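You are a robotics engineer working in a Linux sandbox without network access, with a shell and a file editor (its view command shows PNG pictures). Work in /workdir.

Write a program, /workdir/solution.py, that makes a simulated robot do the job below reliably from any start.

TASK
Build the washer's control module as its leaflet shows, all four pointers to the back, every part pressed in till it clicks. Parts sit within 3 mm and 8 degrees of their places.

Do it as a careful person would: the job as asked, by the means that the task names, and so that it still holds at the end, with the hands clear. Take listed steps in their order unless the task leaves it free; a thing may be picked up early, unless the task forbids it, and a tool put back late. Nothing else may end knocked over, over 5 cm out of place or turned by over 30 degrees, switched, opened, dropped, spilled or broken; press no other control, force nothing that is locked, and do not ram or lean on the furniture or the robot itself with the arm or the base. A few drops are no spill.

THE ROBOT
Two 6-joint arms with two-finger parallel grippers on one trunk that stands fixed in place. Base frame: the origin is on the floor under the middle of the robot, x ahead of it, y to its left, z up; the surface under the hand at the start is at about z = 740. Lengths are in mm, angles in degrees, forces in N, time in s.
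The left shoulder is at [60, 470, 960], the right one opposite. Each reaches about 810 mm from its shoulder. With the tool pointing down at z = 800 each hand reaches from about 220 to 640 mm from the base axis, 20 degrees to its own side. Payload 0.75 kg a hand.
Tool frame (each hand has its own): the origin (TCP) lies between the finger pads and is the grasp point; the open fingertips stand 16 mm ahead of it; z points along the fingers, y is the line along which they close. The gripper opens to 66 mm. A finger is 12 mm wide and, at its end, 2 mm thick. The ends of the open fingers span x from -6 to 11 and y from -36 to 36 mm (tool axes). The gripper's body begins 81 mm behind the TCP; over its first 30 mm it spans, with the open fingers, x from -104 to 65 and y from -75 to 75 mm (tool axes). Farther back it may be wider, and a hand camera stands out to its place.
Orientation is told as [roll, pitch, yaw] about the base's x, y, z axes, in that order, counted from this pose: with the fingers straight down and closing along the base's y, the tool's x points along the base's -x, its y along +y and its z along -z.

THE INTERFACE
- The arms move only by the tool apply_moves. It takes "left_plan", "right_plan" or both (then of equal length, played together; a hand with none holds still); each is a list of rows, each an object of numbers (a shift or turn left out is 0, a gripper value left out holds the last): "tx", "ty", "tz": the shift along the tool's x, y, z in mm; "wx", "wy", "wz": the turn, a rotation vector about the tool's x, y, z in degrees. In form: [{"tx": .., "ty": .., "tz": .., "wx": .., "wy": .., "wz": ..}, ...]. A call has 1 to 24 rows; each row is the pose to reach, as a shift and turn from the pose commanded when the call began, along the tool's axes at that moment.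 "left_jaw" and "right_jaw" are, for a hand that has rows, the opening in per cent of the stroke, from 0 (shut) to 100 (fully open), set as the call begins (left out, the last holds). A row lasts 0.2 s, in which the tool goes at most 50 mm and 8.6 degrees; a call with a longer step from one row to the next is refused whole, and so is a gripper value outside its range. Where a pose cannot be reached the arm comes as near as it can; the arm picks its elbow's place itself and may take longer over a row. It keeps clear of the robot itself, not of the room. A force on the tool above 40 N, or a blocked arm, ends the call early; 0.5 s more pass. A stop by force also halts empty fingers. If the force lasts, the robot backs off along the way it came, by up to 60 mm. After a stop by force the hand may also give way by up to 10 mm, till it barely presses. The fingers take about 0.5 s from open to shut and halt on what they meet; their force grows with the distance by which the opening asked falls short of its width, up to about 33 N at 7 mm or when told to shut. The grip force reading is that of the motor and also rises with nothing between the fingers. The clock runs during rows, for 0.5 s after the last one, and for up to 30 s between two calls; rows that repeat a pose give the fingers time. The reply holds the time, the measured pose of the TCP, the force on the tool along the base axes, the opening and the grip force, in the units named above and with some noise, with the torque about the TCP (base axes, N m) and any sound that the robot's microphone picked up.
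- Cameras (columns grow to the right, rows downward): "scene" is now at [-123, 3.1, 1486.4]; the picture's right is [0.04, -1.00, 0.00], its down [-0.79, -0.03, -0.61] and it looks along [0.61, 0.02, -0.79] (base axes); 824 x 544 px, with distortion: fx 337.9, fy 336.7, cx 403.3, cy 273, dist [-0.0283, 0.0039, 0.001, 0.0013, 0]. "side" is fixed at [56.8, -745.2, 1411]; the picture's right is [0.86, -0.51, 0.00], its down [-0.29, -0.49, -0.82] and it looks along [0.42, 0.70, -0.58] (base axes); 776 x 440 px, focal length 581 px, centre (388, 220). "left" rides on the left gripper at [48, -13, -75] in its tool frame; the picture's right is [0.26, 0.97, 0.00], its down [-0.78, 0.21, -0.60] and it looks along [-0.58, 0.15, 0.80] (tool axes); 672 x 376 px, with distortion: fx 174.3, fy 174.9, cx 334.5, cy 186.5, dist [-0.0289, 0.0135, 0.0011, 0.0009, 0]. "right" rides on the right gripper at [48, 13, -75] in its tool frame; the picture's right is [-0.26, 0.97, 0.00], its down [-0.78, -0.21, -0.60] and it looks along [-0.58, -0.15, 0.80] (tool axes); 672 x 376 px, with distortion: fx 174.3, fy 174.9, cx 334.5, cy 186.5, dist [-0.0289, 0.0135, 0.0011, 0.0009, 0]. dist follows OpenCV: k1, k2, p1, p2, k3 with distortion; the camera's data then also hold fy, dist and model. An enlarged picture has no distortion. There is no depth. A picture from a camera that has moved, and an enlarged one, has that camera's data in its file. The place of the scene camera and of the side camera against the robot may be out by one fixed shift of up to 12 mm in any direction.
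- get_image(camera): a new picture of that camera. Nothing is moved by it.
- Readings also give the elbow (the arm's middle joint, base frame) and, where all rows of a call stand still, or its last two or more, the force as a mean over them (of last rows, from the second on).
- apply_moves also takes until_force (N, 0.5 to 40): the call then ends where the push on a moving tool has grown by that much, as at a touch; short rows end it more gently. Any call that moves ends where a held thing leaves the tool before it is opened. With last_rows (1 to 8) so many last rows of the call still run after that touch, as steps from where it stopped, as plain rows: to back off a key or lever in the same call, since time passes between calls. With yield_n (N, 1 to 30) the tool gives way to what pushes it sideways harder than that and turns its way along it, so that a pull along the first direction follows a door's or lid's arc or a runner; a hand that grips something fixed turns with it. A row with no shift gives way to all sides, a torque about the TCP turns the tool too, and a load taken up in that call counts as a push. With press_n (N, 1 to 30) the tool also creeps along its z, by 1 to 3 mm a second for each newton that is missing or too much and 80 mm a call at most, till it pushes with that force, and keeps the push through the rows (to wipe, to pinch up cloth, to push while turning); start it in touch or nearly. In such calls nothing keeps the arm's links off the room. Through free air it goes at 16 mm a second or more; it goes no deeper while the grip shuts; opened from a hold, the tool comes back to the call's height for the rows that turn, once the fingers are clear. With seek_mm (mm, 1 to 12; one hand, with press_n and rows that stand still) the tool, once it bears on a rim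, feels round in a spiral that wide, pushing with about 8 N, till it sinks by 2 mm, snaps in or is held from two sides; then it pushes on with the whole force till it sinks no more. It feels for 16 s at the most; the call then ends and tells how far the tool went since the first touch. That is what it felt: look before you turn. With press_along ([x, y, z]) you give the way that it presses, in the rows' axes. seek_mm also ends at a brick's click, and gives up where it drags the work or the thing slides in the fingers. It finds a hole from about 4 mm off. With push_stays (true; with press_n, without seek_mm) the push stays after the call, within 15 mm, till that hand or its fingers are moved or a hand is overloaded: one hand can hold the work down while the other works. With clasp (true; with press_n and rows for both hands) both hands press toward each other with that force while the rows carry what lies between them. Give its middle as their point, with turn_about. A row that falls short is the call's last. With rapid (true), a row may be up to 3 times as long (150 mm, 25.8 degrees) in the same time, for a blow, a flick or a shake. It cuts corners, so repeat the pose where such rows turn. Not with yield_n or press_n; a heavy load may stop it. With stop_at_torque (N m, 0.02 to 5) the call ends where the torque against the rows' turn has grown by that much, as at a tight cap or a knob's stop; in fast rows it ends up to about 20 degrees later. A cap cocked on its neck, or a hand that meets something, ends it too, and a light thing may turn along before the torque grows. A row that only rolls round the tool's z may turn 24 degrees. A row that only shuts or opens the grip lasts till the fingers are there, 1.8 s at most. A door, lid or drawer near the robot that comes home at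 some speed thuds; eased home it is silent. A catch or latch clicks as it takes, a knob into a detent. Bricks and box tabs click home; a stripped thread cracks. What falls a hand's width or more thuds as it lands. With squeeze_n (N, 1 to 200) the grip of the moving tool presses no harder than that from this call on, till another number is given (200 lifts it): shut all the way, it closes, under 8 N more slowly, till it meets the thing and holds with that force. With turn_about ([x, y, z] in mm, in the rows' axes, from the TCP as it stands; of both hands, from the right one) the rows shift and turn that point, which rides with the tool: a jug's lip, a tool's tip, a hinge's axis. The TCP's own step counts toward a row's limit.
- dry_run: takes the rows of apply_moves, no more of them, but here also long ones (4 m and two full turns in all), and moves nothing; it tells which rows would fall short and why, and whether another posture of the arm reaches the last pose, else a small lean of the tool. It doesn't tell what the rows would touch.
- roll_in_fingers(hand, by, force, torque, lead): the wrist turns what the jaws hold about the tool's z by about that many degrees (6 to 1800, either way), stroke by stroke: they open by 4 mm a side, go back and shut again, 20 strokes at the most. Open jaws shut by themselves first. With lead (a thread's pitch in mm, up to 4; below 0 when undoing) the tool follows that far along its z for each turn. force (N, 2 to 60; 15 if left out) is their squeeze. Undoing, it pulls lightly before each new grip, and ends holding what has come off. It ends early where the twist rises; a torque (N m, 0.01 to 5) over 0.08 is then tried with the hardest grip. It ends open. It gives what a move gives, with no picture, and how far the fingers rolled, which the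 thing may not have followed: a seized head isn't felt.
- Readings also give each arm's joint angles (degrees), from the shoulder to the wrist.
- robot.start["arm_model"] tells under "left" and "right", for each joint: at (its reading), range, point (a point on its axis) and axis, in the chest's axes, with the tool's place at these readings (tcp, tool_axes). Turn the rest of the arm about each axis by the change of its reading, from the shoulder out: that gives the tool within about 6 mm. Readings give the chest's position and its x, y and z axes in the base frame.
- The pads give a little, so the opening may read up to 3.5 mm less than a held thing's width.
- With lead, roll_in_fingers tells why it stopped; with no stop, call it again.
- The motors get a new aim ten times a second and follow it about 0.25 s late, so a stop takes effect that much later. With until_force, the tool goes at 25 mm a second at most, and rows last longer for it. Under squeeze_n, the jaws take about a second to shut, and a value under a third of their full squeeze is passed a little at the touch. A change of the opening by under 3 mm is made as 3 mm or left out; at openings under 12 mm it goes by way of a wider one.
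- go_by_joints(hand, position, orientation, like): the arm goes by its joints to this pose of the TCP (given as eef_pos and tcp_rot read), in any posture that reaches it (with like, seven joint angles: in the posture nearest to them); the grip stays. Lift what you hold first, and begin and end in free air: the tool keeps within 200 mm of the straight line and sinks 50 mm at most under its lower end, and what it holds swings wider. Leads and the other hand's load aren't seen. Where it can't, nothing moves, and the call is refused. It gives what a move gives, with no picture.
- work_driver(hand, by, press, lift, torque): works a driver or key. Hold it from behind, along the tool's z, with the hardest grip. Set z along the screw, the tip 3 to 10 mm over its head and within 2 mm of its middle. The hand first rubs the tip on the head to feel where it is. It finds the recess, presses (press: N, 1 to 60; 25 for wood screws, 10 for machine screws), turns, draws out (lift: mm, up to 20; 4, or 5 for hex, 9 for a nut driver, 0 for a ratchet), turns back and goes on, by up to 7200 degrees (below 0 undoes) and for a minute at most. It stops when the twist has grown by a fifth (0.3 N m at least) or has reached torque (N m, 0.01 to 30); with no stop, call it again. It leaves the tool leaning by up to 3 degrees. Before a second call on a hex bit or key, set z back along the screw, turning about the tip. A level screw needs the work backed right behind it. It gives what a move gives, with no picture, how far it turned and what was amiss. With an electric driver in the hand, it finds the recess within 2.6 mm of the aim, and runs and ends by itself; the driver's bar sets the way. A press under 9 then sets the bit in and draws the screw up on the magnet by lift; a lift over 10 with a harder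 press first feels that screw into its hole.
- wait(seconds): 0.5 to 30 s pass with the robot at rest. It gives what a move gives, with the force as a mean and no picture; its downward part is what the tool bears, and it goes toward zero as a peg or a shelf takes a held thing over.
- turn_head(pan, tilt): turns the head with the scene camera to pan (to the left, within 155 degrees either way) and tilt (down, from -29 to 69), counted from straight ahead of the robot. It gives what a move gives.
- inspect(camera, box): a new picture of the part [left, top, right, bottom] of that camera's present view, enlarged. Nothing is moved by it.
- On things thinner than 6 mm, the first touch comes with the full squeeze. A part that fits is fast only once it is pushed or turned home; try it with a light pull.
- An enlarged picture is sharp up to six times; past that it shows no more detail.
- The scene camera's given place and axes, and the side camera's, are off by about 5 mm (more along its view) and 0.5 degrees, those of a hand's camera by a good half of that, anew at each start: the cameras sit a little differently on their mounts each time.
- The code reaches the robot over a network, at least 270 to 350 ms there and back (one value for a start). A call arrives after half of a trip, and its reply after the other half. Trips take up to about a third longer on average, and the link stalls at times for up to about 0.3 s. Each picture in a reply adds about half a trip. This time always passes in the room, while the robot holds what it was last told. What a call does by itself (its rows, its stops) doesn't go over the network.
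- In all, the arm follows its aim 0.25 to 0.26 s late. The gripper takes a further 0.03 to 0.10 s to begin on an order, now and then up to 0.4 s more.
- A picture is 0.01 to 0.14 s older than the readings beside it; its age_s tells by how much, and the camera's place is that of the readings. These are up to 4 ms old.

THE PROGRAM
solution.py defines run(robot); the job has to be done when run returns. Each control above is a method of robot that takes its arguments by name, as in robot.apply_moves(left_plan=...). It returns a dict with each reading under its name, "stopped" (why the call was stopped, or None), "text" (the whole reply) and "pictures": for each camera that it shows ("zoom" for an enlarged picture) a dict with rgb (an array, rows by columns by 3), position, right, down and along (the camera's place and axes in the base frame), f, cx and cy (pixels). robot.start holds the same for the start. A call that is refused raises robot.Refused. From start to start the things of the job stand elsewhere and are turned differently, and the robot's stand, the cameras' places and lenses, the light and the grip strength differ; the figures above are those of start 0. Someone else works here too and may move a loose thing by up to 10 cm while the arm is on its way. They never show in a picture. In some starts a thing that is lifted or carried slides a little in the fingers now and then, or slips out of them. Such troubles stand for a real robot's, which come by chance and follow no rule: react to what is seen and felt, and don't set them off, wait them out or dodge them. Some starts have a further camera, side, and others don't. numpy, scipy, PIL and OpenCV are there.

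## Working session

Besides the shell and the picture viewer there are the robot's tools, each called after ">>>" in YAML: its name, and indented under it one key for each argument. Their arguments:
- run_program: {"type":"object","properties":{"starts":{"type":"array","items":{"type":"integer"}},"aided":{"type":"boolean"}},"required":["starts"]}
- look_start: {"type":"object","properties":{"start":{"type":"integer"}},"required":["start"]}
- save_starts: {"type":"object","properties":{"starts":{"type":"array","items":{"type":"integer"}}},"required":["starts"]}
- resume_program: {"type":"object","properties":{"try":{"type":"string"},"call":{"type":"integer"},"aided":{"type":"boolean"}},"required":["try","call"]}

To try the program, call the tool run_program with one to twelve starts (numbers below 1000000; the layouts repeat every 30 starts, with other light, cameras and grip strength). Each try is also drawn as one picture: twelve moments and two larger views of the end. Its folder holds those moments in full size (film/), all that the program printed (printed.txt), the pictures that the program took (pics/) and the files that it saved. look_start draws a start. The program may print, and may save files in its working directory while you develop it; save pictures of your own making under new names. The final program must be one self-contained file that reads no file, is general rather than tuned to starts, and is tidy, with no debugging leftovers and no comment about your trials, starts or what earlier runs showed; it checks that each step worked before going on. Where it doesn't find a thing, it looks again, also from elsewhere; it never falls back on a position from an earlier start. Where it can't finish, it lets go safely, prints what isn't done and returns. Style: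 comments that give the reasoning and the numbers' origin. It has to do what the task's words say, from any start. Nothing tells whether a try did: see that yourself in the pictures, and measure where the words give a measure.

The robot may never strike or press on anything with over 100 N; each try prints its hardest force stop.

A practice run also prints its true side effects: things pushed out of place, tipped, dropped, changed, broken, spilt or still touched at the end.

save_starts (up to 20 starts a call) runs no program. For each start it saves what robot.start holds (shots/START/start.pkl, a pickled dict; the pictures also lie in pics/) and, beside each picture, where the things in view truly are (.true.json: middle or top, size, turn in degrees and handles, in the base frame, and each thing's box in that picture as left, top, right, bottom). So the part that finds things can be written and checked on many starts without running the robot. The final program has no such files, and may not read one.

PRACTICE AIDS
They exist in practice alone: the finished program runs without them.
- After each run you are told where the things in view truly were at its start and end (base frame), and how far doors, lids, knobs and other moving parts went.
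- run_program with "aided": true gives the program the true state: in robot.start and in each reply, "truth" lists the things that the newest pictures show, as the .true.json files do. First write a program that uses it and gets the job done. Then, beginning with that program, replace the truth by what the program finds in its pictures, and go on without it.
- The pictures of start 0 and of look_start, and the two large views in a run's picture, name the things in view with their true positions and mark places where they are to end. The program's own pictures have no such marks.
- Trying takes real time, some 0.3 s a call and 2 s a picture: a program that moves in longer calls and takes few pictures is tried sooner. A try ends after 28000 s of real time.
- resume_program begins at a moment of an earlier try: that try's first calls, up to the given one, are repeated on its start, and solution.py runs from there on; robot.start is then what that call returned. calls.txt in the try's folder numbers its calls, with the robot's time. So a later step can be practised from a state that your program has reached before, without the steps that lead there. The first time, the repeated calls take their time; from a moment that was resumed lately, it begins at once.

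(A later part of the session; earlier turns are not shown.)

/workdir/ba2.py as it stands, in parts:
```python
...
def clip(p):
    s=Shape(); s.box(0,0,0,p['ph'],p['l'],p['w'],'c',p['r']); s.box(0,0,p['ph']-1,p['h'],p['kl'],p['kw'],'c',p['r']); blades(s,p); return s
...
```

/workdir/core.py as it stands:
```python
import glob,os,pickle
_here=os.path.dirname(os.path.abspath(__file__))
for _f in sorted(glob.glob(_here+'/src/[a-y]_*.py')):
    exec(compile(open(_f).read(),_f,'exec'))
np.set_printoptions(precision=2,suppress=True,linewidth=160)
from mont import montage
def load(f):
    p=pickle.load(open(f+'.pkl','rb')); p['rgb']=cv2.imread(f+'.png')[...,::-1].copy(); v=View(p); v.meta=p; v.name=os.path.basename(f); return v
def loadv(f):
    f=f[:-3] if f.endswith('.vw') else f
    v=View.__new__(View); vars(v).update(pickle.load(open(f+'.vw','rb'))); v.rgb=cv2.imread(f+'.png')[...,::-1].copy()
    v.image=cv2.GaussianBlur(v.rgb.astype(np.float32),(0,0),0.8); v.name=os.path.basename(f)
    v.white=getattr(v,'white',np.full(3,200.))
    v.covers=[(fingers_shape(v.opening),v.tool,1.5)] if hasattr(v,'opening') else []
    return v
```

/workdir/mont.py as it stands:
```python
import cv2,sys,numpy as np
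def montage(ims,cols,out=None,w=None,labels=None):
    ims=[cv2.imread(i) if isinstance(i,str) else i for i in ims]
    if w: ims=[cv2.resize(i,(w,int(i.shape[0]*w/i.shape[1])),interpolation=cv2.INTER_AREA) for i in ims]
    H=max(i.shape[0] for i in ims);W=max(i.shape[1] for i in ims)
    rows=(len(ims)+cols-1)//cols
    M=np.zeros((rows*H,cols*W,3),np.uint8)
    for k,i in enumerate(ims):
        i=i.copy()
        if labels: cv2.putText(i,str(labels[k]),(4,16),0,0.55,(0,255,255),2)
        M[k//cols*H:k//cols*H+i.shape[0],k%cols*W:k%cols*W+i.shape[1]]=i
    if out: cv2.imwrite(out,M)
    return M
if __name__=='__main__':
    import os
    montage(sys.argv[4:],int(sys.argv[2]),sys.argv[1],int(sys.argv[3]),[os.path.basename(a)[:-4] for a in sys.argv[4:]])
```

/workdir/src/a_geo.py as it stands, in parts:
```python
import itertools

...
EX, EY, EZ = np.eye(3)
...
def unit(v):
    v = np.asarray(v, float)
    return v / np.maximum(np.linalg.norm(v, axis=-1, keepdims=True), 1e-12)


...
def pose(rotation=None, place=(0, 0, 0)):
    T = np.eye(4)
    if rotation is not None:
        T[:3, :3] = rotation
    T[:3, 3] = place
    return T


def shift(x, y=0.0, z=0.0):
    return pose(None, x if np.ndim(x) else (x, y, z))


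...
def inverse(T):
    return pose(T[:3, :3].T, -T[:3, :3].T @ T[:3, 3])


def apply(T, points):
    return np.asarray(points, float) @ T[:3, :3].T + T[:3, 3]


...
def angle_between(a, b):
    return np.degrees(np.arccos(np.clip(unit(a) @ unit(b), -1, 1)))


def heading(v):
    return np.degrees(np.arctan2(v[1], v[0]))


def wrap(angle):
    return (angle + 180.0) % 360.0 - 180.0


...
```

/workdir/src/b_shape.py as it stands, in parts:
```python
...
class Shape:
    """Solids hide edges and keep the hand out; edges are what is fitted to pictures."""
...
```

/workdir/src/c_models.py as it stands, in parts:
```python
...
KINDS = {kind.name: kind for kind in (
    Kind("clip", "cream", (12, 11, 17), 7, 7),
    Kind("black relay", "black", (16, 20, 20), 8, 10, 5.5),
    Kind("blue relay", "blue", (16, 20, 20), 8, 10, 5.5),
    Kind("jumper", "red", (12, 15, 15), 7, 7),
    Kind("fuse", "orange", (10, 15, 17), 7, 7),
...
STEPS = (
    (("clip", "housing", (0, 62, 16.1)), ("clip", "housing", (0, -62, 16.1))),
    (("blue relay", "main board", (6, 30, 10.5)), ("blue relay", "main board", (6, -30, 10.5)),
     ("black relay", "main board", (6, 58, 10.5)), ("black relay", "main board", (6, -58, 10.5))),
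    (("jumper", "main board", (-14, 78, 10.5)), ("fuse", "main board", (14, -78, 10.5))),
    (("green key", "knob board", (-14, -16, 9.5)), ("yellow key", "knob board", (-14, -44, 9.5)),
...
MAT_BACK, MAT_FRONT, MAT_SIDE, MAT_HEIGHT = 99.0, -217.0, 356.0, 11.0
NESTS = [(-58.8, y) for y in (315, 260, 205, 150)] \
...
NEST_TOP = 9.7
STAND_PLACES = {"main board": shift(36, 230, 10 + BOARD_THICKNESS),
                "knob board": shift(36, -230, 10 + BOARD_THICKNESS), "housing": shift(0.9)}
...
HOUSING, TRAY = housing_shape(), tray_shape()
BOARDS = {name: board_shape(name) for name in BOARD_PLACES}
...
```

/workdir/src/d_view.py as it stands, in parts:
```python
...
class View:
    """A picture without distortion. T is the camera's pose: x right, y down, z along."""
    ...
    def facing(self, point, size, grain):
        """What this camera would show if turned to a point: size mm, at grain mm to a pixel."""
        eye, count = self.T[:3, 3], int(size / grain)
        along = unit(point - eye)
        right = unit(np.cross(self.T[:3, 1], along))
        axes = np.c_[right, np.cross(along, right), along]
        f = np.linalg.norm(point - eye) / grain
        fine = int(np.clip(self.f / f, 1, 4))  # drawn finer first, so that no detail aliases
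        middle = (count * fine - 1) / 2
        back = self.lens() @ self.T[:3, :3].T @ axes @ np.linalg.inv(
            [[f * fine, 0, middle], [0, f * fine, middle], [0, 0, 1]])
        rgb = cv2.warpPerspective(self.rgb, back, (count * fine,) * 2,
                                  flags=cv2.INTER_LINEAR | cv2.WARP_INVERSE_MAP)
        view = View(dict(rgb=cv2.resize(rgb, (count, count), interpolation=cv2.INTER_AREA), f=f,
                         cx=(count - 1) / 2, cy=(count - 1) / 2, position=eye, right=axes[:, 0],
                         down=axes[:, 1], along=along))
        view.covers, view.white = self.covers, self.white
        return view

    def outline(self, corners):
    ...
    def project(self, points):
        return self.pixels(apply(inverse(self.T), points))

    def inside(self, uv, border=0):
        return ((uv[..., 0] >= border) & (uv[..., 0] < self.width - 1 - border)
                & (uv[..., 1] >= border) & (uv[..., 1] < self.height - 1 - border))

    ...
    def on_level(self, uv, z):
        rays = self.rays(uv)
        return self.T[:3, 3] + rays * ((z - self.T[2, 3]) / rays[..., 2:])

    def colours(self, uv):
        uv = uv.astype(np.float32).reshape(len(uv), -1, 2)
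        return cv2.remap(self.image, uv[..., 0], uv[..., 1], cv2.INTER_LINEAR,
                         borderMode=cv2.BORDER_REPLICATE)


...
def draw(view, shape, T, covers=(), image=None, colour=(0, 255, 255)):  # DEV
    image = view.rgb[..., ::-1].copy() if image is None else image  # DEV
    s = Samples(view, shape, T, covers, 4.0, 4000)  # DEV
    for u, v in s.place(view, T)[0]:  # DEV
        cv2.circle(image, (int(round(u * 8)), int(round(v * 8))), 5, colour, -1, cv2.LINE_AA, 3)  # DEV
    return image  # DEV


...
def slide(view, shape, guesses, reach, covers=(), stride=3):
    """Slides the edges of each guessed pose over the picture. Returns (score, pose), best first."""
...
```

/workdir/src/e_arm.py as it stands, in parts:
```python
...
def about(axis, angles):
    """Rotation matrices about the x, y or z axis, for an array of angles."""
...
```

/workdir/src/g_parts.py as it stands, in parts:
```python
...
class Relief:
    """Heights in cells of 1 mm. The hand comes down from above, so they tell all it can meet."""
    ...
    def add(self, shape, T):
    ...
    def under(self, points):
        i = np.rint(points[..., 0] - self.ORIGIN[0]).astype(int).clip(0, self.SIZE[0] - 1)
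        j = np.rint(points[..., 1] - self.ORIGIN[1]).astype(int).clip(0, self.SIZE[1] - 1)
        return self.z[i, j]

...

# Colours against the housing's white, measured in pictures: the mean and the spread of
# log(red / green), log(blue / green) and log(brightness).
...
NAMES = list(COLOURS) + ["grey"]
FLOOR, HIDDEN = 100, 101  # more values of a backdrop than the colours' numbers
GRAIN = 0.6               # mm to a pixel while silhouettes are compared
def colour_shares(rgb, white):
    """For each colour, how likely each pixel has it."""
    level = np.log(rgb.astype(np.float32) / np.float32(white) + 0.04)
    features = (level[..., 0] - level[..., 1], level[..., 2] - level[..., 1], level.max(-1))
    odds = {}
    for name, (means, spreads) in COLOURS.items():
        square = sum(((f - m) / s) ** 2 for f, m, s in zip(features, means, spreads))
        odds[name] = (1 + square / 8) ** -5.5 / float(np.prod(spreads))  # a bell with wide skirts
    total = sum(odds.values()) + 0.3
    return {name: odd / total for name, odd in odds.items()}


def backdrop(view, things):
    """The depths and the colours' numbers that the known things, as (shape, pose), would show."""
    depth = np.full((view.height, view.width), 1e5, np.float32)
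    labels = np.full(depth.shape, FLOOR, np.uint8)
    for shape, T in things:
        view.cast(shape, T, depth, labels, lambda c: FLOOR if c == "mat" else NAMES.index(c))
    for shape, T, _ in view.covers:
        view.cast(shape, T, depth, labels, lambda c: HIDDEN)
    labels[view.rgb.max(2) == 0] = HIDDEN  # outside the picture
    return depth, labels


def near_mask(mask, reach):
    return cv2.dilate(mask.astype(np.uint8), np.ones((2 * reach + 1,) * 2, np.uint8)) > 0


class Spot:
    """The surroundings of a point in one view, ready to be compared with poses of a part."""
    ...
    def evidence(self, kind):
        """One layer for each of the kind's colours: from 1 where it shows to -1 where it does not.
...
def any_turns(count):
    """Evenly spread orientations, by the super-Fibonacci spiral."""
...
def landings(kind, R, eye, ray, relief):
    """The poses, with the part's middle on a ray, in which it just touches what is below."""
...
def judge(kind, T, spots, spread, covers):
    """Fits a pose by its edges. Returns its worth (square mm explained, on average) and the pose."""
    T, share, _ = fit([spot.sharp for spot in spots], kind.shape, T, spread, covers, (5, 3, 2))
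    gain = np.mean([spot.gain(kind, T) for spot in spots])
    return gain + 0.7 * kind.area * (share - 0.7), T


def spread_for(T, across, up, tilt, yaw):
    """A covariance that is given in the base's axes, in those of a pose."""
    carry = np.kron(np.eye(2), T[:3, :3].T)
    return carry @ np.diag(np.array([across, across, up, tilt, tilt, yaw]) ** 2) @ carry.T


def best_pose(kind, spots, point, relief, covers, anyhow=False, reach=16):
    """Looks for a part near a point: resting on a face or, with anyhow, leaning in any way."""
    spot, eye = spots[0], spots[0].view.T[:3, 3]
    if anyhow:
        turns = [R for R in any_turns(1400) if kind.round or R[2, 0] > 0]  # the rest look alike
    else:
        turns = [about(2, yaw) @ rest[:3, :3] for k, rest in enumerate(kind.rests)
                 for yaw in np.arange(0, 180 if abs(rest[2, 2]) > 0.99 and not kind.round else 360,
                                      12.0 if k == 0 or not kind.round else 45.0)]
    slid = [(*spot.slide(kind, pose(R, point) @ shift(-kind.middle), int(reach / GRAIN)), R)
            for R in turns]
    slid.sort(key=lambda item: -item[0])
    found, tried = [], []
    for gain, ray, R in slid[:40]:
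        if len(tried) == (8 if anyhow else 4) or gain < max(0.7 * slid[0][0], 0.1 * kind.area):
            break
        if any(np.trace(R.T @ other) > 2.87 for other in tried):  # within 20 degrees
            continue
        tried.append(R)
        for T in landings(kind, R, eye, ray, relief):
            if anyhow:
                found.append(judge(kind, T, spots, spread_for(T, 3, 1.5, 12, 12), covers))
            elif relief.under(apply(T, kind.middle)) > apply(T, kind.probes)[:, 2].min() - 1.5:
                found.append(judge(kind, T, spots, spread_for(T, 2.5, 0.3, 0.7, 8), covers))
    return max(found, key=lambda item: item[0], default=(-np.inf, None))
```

```bash
cd /workdir && python - <<'EOF'
s=open('src/g_parts.py').read()
i=s.index('# Colours against'); j=s.index('NAMES =')
s=s[:i]+'''# Colours against white, measured in pictures: the mean and the spread of log(red / green),
# log(blue / green) and log(brightness).
COLOURS = {"mat": ((-0.22, 0.12, -0.4), (0.05, 0.04, 0.4)),
           "wood": ((0.16, -0.26, -0.25), (0.05, 0.06, 0.35)),
           "black": ((-0.03, 0.05, -1.6), (0.13, 0.12, 0.33)),
           "blue": ((-0.56, 0.57, -0.5), (0.15, 0.10, 0.45)),
           "red": ((0.85, -0.06, -0.55), (0.22, 0.08, 0.55)),
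           "orange": ((0.46, -0.68, -0.3), (0.08, 0.16, 0.5)),
           "yellow": ((0.11, -0.77, -0.25), (0.06, 0.18, 0.4)),
           "green": ((-0.66, -0.45, -0.6), (0.16, 0.14, 0.45)),
           "cream": ((0.015, -0.12, -0.25), (0.03, 0.04, 0.45)),
           "white": ((-0.015, 0.015, -0.15), (0.035, 0.03, 0.35)),
           "brass": ((0.02, -0.33, -1.1), (0.12, 0.16, 0.4))}
MAT_COLOUR = np.array([0.505, 0.635, 0.725])  # the steadiest measure of a camera's white
'''+s[j:]
s=s.replace("odds[name] = (1 + square / 8) ** -5.5 / float(np.prod(spreads))  # a bell with wide skirts","odds[name] = (1 + square / 8) ** -5.5 / float(np.prod(spreads))  # a bell with wide skirts")
s=s.replace('''def backdrop(view''','''def white_of(views, tray):
    """How white looks to a camera, from the mat in its pictures."""
    grid = apply(tray, [(x, y, 0) for x in range(-200, 90, 8) for y in range(-340, 340, 8)])
    seen = []
    for view in views:
        uv = view.project(grid)
        seen.append(view.colours(uv[view.inside(uv) & (apply(inverse(view.T), grid)[:, 2] > 0)]))
    rgb = np.vstack(seen)[:, 0]
    return np.median(rgb[(rgb[:, 2] > 1.15 * rgb[:, 0]) & (rgb[:, 1] > 60)], 0) / MAT_COLOUR


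def backdrop(view''')
i=s.index('def best_pose(')
s=s[:i]+'''def best_pose(kind, spots, point, relief, covers, anyhow=False, reach=16):
    """Looks for a part near a point: resting on a face or, with anyhow, leaning in any way."""
    spot, eye = spots[0], spots[0].view.T[:3, 3]
    if anyhow:
        turns = [R for R in any_turns(500 if kind.round else 1400) if kind.round or R[2, 0] > 0]
    else:
        turns = [about(2, yaw) @ rest[:3, :3] for k, rest in enumerate(kind.rests)
                 for yaw in np.arange(0, 180 if abs(rest[2, 2]) > 0.99 and not kind.round else 360,
                                      12.0 if k == 0 or not kind.round else 45.0)]
    slid = [(*spot.slide(kind, pose(R, point) @ shift(-kind.middle), int(reach / GRAIN)), R)
            for R in turns]
    slid.sort(key=lambda item: -item[0])
    found, tried = [], []
    for gain, ray, R in slid[:60]:
        if len(tried) == (10 if anyhow else 5) or gain < max(0.7 * slid[0][0], 0.1 * kind.area):
            break
        if any(np.trace(R.T @ other) > 2.87 for other in tried):  # within 20 degrees
            continue
        tried.append(R)
        for T in landings(kind, R, eye, ray, relief):
            if anyhow:
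                found.append(judge(kind, T, spots, spread_for(T, 3, 1.5, 12, 12), covers))
            elif relief.under(apply(T, kind.middle)) > apply(T, kind.probes)[:, 2].min() - 1.5:
                found.append(judge(kind, T, spots, spread_for(T, 2.5, 0.3, 0.7, 8), covers))
    return max(found, key=lambda item: item[0], default=(-np.inf, None))


# ---------------------------------------------------------------------------------------------
# The bench: where everything is believed to be.
# ---------------------------------------------------------------------------------------------

NEEDED = collections.Counter(name for name, _, _ in itertools.chain(*STEPS))


class Part:
    def __init__(self, kind, T, worth):
        self.kind, self.T, self.worth = kind, T, worth  # worth: about 1 for a part in plain sight
        self.seat = None  # (carrier, pose on it), once it has been put in

    @property
    def middle(self):
        return apply(self.T, self.kind.middle)


class Bench:
    def __init__(self, tray):
        self.tray, self.level = tray, tray[2, 3]
        self.places = {name: tray @ T for name, T in STAND_PLACES.items()}
        self.shapes = dict(BOARDS, housing=HOUSING)
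        self.parts = []
        self.ground = Relief(self.level - MAT_HEIGHT).add(TRAY, tray)
        self.scene = None

    def things(self, *without):
        """All that is known, as (shape, pose), but for some parts or carriers."""
        return [(TRAY, self.tray)] \\
            + [(self.shapes[name], T) for name, T in self.places.items() if name not in without] \\
            + [(part.kind.shape, part.T) for part in self.parts if part not in without]

    def relief(self, *without):
        relief = Relief(self.ground.z)
        for shape, T in self.things(*without)[1:]:
            relief.add(shape, T)
        return relief

    def covers(self, view, point, *without, reach=45.0):
        """The solids that may stand between a camera and what is near a point."""
        sight, shape = unit(view.T[:3, 3] - point), Shape()
        for thing, T in self.things(*without):
            for solid in thing.solids:
                corners = apply(T, solid[0]) - point
                radius = np.linalg.norm(np.ptp(corners, axis=0)) / 2
                middle = corners.mean(0)
                if np.linalg.norm(middle - sight * max(middle @ sight, 0)) < radius + reach:
                    single = Shape()
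                    single.solids = [solid]
                    shape.add(single, T)
        return [(shape, np.eye(4), 0.0)]

    def identify(self, kinds, views, point, *without, guess=None, relief=None):
        """The part, of one of some kinds, that best explains what views show near a point."""
        things, relief = self.things(*without), relief or self.relief(*without)
        spots = [Spot(view, point, things) for view in views]
        covers = self.covers(views[0], point, *without)
        found = []
        for kind in kinds:
            found.append((*best_pose(kind, spots, point, relief, covers), kind))
            for x, y in NESTS if kind.pins else ():
                T = self.tray @ shift(x, y, NEST_TOP - 0.4)
                if np.linalg.norm(T[:2, 3] - point[:2]) < 25:
                    found.append((*judge(kind, T, spots, (1.5, 2, 0.5, 2, 2, 8), covers), kind))
        if guess is not None:
            kind, T = guess.kind, guess.T
            worth, T = judge(kind, T, spots, spread_for(T, 1.5, 0.5, 2, 4), covers)
            found.append((worth + 0.02 * kind.area, T, kind))
        worth, T, kind = max(found, key=lambda item: item[0])
        if 0.05 * kind.area < worth < 0.85 * kind.area:
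            for kind in kinds:  # leaning on something is rare: it has to explain clearly more
                worth, T = best_pose(kind, spots, point, relief, covers, anyhow=True)
                found.append((worth - 0.08 * kind.area, T, kind))
        worth, T, kind = max(found, key=lambda item: item[0])
        return Part(kind, T, worth / kind.area)

    def missing(self):
        return NEEDED - collections.Counter(part.kind.name for part in self.parts)

    def patches(self, view, colours):
        """Patches of some colours that nothing known explains, largest first: (colour, point)."""
        scale = min(1.0, 0.9 * np.linalg.norm(view.T[:3, 3] - view.on_level(
            np.array([view.width, view.height]) / 2, self.level)) ** 0 / view.grain(self.level))
        small = view.scaled(view.grain(self.level) / 0.9)
        shares, behind = colour_shares(small.rgb, view.white), backdrop(small, self.things())[1]
        found = []
        for colour in colours:
            mask = (shares[colour] > 0.5) & ~near_mask(behind == NAMES.index(colour), 3) \\
                & ~near_mask(behind == HIDDEN, 4)
            if colour == "black":  # shadows lie along and under things
                mask &= (shares[colour] > 0.9) & ~near_mask(behind != FLOOR, 4)
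            mask = cv2.morphologyEx(mask.astype(np.uint8), cv2.MORPH_OPEN, np.ones((4, 4), np.uint8))
            count, _, stats, middles = cv2.connectedComponentsWithStats(mask)
            for area, uv in zip(stats[1:, cv2.CC_STAT_AREA], middles[1:]):
                point = small.on_level(uv, self.level + 8)
                x, y, _ = apply(inverse(self.tray), point)
                if 25 < area < 6000 and -262 < x < 230 and abs(y) < 480 \\
                        and self.ground.under(point) < self.level + 25:
                    found.append((area, colour, point))
        return [item[1:] for item in sorted(found, key=lambda item: -item[0])]

    def discover(self, view, least=0.4):
        """Adds the missing parts that a view shows."""
        for _ in range(3):  # parts that touch make one patch: each round takes one of them
            missing, relief = self.missing(), self.relief()
            kinds = [KINDS[name] for name in missing]
            found = [self.identify([kind for kind in kinds if kind.colour == colour], [view], point,
                                   relief=relief)
                     for colour, point in self.patches(view, {kind.colour for kind in kinds})]
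            count = len(self.parts)
            for part in sorted(found, key=lambda part: -part.worth * part.kind.area ** 0.3):
                if part.worth > least and self.missing()[part.kind.name] and all(
                        np.linalg.norm(np.cross(other.middle - part.middle,
                                                unit(part.middle - view.T[:3, 3]))) > 10
                        for other in self.parts):
                    self.parts.append(part)
            if count == len(self.parts) or not self.missing():
                return
'''
s=s.replace('''        scale = min(1.0, 0.9 * np.linalg.norm(view.T[:3, 3] - view.on_level(
            np.array([view.width, view.height]) / 2, self.level)) ** 0 / view.grain(self.level))
        small = view.scaled(view.grain(self.level) / 0.9)
''','''        gap = np.linalg.norm(view.T[:3, 3] - view.on_level(
            np.array([view.width, view.height]) / 2, self.level))
        small = view.scaled(min(gap / view.f / 0.9, 1))  # about 0.9 mm to a pixel
''')
open('src/g_parts.py','w').write(s)
s=open('src/a_geo.py').read()
s=s.replace("import itertools","import collections\nimport itertools",1)
open('src/a_geo.py','w').write(s)
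s=open('src/d_view.py').read()
s=s.replace('''        view = View(dict(rgb=cv2.resize(rgb, (count, count), interpolation=cv2.INTER_AREA), f=f,
                         cx=(count - 1) / 2, cy=(count - 1) / 2, position=eye, right=axes[:, 0],
                         down=axes[:, 1], along=along))
        view.covers, view.white = self.covers, self.white
        return view
''','''        return self.derived(cv2.resize(rgb, (count, count), interpolation=cv2.INTER_AREA), f,
                            np.full(2, (count - 1) / 2), axes)

    def scaled(self, scale):
        rgb = cv2.resize(self.rgb, None, fx=scale, fy=scale, interpolation=cv2.INTER_AREA)
        return self.derived(rgb, self.f * scale, (self.centre + 0.5) * scale - 0.5, self.T[:3, :3])

    def derived(self, rgb, f, centre, axes):
        view = View(dict(rgb=rgb, f=f, cx=centre[0], cy=centre[1], position=self.T[:3, 3],
                         right=axes[:, 0], down=axes[:, 1], along=axes[:, 2]))
        view.covers, view.white = self.covers, self.white
        return view
''')
open('src/d_view.py','w').write(s)
EOF
cat > tmp/det.py <<'EOF'
import sys,time; sys.path.insert(0,'/workdir')
from core import *; from truth import *
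SC=[(0,'runs/010_start0/scene')]+[(n,f'runs/013_start{n}/scene') for n in(1,3,4,5,6,7,8)]
NM={'nylon clip':'clip','jumper plug':'jumper','plug-in fuse':'fuse','display module':'display','cycle dial':'dial','option knob':'knob'}
if __name__=='__main__':
  crops=[];labels=[]
  for n,f in SC:
    if len(sys.argv)>1 and str(n) not in sys.argv[1:]: continue
    v=loadv(f); tray=v.tray; t0=time.time(); v.white=white_of([v],tray)
    b=Bench(tray); b.discover(v); TR=rel(n)
    print(n,'missing',dict(b.missing()),'%.1f s'%(time.time()-t0),' '.join('%.2f'%p.worth for p in b.parts))
    for p in b.parts:
        kind,T=p.kind,p.T
        c=apply(inverse(tray)@T,(0,0,(kind.height-kind.pins)/2)); tilt=angle_between(T[:3,2],EZ)
        tr=min(TR,key=lambda t:np.linalg.norm(t[1]-c)); known=kind.name not in('blue key','yellow key')
        bad=known and (np.linalg.norm(tr[1]-c)>1.6 or abs(tilt-tr[3])>5 or NM.get(tr[0],tr[0])!=kind.name or kind.round and abs(wrap(heading(T[:3,0])-tr[2]))>6)
        if bad: print('  %-12s %.2f'%(kind.name,p.worth),c.round(0),'%3.0f %3.0f'%(tilt,heading(T[:3,0])),'|',tr[0],(c-tr[1]).round(1),tr[3],tr[2])
        if bad or p.worth<.7 or not known and abs(tilt-90)>3:
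            im=draw(v.facing(p.middle,50,.25),kind.shape,T); crops.append(im); labels.append('%d %s %.2f'%(n,kind.name[:7],p.worth))
  montage(crops,8,'tmp/o.png',200,labels)
EOF
python tmp/det.py
```

```text
0 missing {'black relay': 1} 7.6 s 1.01 1.24 1.20 1.06 1.01 1.01 0.90 0.91 0.95 1.05 0.93 1.01 0.97 0.87 0.62
  dial         1.01 [ -96. -330.   17.]   1 -21 | cycle dial [-5.4  3.5  8. ] 0 -112.0
  knob         1.06 [-168. -231.   10.]   0 147 | option knob [ 0.  -0.2  0.6] 0 57.0
  knob         1.01 [-145. -189.   10.]   0 -85 | option knob [ 0.1 -0.2  0.6] 0 -175.0
  knob         1.01 [-133.   -2.   10.]   0  33 | option knob [ 0.2 -0.1  0.6] 0 -58.0
  green key    0.62 [ 107. -124.    5.]  44  52 | green key [-6.9  6.1  8.2] 53 -82.0
1 missing {} 8.5 s 1.26 1.17 1.12 1.12 1.11 1.13 1.13 0.99 1.09 1.05 0.85 0.97 0.86 0.95 0.83 0.92
  dial         1.26 [-179. -324.   10.]   1 -45 | cycle dial [ 0.1 -0.1  0.7] 0 -134.0
  knob         1.17 [-118.  103.   10.]   0 -54 | option knob [0.1 0.  0.6] 0 -143.0
  knob         1.13 [ -89. -141.   10.]   0 -92 | option knob [ 0.3 -0.1  0.6] 0 -179.0
  knob         1.13 [-122.   29.   10.]   1 178 | option knob [0.1 0.  0.6] 0 88.0
3 missing {'black relay': 2} 12.4 s 1.19 1.23 1.20 1.15 1.13 1.01 1.07 0.92 0.88 1.01 0.97 0.93 0.83 0.72
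  dial         1.19 [-208.  -65.   10.]   1 174 | cycle dial [0.1 0.1 0.7] 0 84.0
  knob         1.15 [-135.  -39.   10.]   0 -77 | option knob [0.2 0.2 0.6] 0 -165.0
  knob         1.13 [-161.  135.   10.]   0 -165 | option knob [0.  0.2 0.6] 0 105.0
  knob         0.88 [-212. -262.   10.]   0 179 | option knob [-0.1  0.   0.6] 0 88.0
4 missing {'display': 1} 13.1 s 1.15 1.23 1.12 1.13 1.10 1.06 1.01 0.99 0.88 1.04 0.84 0.99 0.94 0.93 0.60
  dial         1.15 [-114. -106.   10.]   1 -151 | cycle dial [ 0.2 -0.1  0.7] 0 118.0
  knob         1.13 [ -92. -330.   10.]   0  19 | option knob [ 0.2 -0.2  0.6] 0 -74.0
  knob         1.10 [ -70. -212.   10.]   0 -167 | option knob [ 0.1 -0.2  0.6] 0 104.0
  knob         1.06 [-199. -342.   10.]   0  20 | option knob [ 0.  -0.2  0.6] 0 -72.0
5 missing {} 10.5 s 1.24 1.26 1.10 1.13 1.09 1.02 1.05 0.97 1.09 0.94 0.93 1.03 1.02 0.90 0.63 0.57
  dial         1.24 [-191. -231.   10.]   1 -111 | cycle dial [ 0.1 -0.   0.7] 0 159.0
  knob         1.05 [-155.  -12.   10.]   0 -62 | option knob [0.1 0.1 0.6] 0 -152.0
  knob         0.97 [-150. -161.   10.]   0 -16 | option knob [0.1 0.  0.6] 0 -105.0
  knob         0.63 [-207.    6.   10.]   0 150 | option knob [0.1 0.1 0.6] 0 60.0
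6 missing {'clip': 1} 35.9 s 1.14 1.26 1.22 1.16 1.14 1.14 1.00 1.00 1.11 0.92 1.02 0.89 0.89 0.88 0.83
  dial         1.14 [-171. -305.   10.]   1 -15 | cycle dial [ 0.1 -0.1  0.7] 0 -105.0
  knob         1.16 [-158. -112.   10.]   0 152 | option knob [ 0.  -0.1  0.6] 0 62.0
  knob         1.14 [-161.  -54.   10.]   0  63 | option knob [ 0.  -0.1  0.6] 0 -27.0
  knob         1.14 [-175. -171.   10.]   0 -173 | option knob [-0.  -0.1  0.6] 0 97.0
7 missing {} 6.2 s 1.17 1.20 1.15 1.18 1.17 1.15 1.05 1.00 1.07 1.07 0.88 1.04 0.82 1.00 0.89 0.92
  dial         1.17 [ -72. -206.   10.]   1 -75 | cycle dial [ 0.2 -0.   0.7] 0 -165.0
  knob         1.18 [-178.   22.   10.]   0  83 | option knob [ 0.1 -0.   0.6] 0 -8.0
  knob         1.17 [-176. -203.   10.]   0 -71 | option knob [0.  0.  0.6] 0 -160.0
  knob         1.15 [-121.  -74.   10.]   1 170 | option knob [ 0.1 -0.   0.6] 0 80.0
8 missing {} 14.1 s 1.21 1.24 1.14 1.11 1.11 1.09 1.00 1.02 1.01 0.93 0.98 1.05 0.96 0.87 0.75 0.71
  dial         1.21 [-158. -180.   10.] 180 180 | cycle dial [-1.1  0.2  0.8] 0 88.0
  knob         1.11 [-151. -318.   10.]   0 -98 | option knob [ 0.1 -0.   0.6] 0 172.0
  knob         1.11 [ -24. -163.   10.]   1 -170 | option knob [0.2 0.  0.6] 0 99.0
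  knob         1.09 [-198. -314.   10.]   0 161 | option knob [-0.  -0.   0.6] 0 70.0
  blue relay   0.93 [-98. 281.   8.]  90 -154 | blue relay [4.9 0.1 0.1] 90 50.0
```

View /workdir/tmp/o.png

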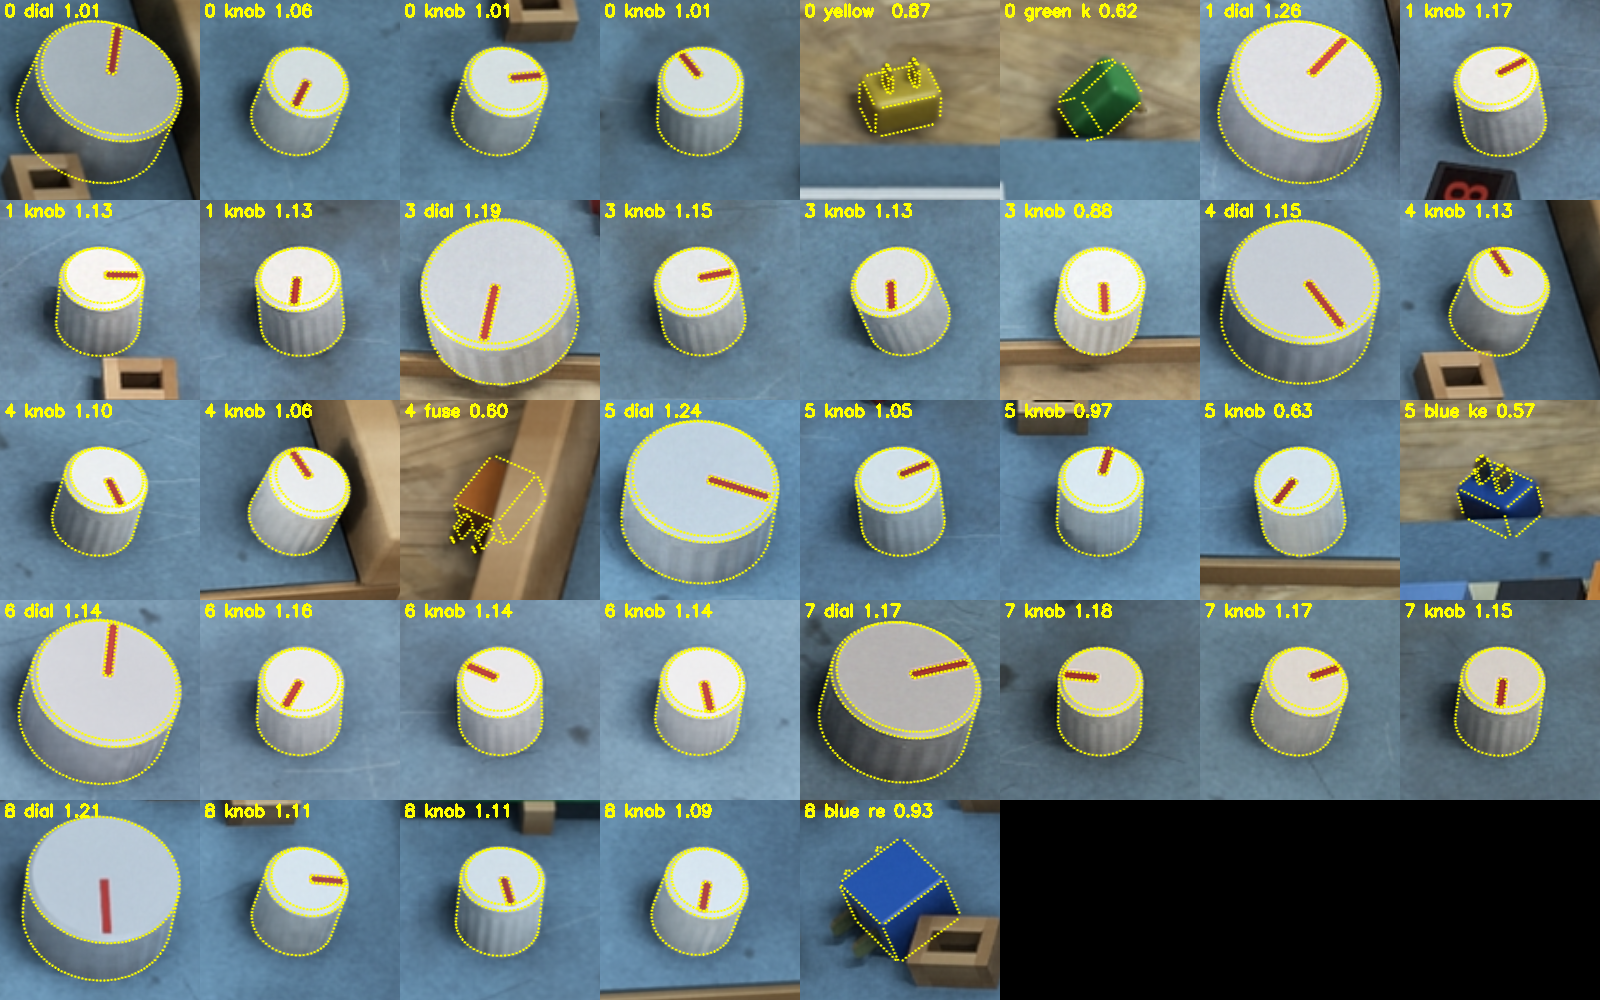

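```bash
cd /workdir && cat > tmp/ev.py <<'EOF'
import sys,time; sys.path.insert(0,'/workdir'); sys.path.insert(0,'/workdir/tmp')
from core import *; from truth import *; from det import SC
SC=dict(SC); ims=[]
for n,name,p in((0,'black relay',(119,262,-1)),(3,'black relay',(116,247,-1)),(3,'black relay',(-208,-152,8)),(4,'display',(-208,64,10)),(6,'clip',(140,-198,-4)),(8,'blue relay',(-103,281,8)),(5,'knob',(-207,6,9)),(0,'green key',(114,-130,-3))):
    v=loadv(SC[n]); tray=v.tray; v.white=white_of([v],tray); b=Bench(tray); k=KINDS[name]
    sp=Spot(v,apply(tray,p),b.things()); e=sp.evidence(k)
    ims.append([sp.view.rgb[...,::-1]]+[cv2.cvtColor(((x.clip(-1,2)+1)*85).astype(np.uint8),cv2.COLOR_GRAY2BGR) for x in(e[...,0],e[...,-1])])
    c=sp.view.rgb[63,63]; l=np.log(c/v.white+.04); print(name,l[0]-l[1],l[2]-l[1],l.max())
montage([cv2.resize(i[k][15:-15,15:-15],(230,230),interpolation=cv2.INTER_NEAREST) for k in range(3) for i in ims],8,'tmp/o.png')
EOF
python tmp/ev.py
```

```text
black relay 0.011906737286264901 0.03627437334430561 -1.3035442426848673
black relay 0.01634247859967264 0.05031625878372892 -1.2975926230931345
black relay 0.017202289955851935 0.06489458332756182 -1.2476461157348329
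display 1.0012143133839717 -0.16198228319010455 -0.35146921321469
clip 0.02841183764997232 -0.07620560191982625 0.08846706533776034
blue relay -0.6177543807719578 0.6114609985970507 -0.16914598207561635
knob 0.045032849234978134 -0.024978718121351273 0.19961210180727793
green key -0.8328044718289533 -0.6730343558399563 -0.8702615345151825
```

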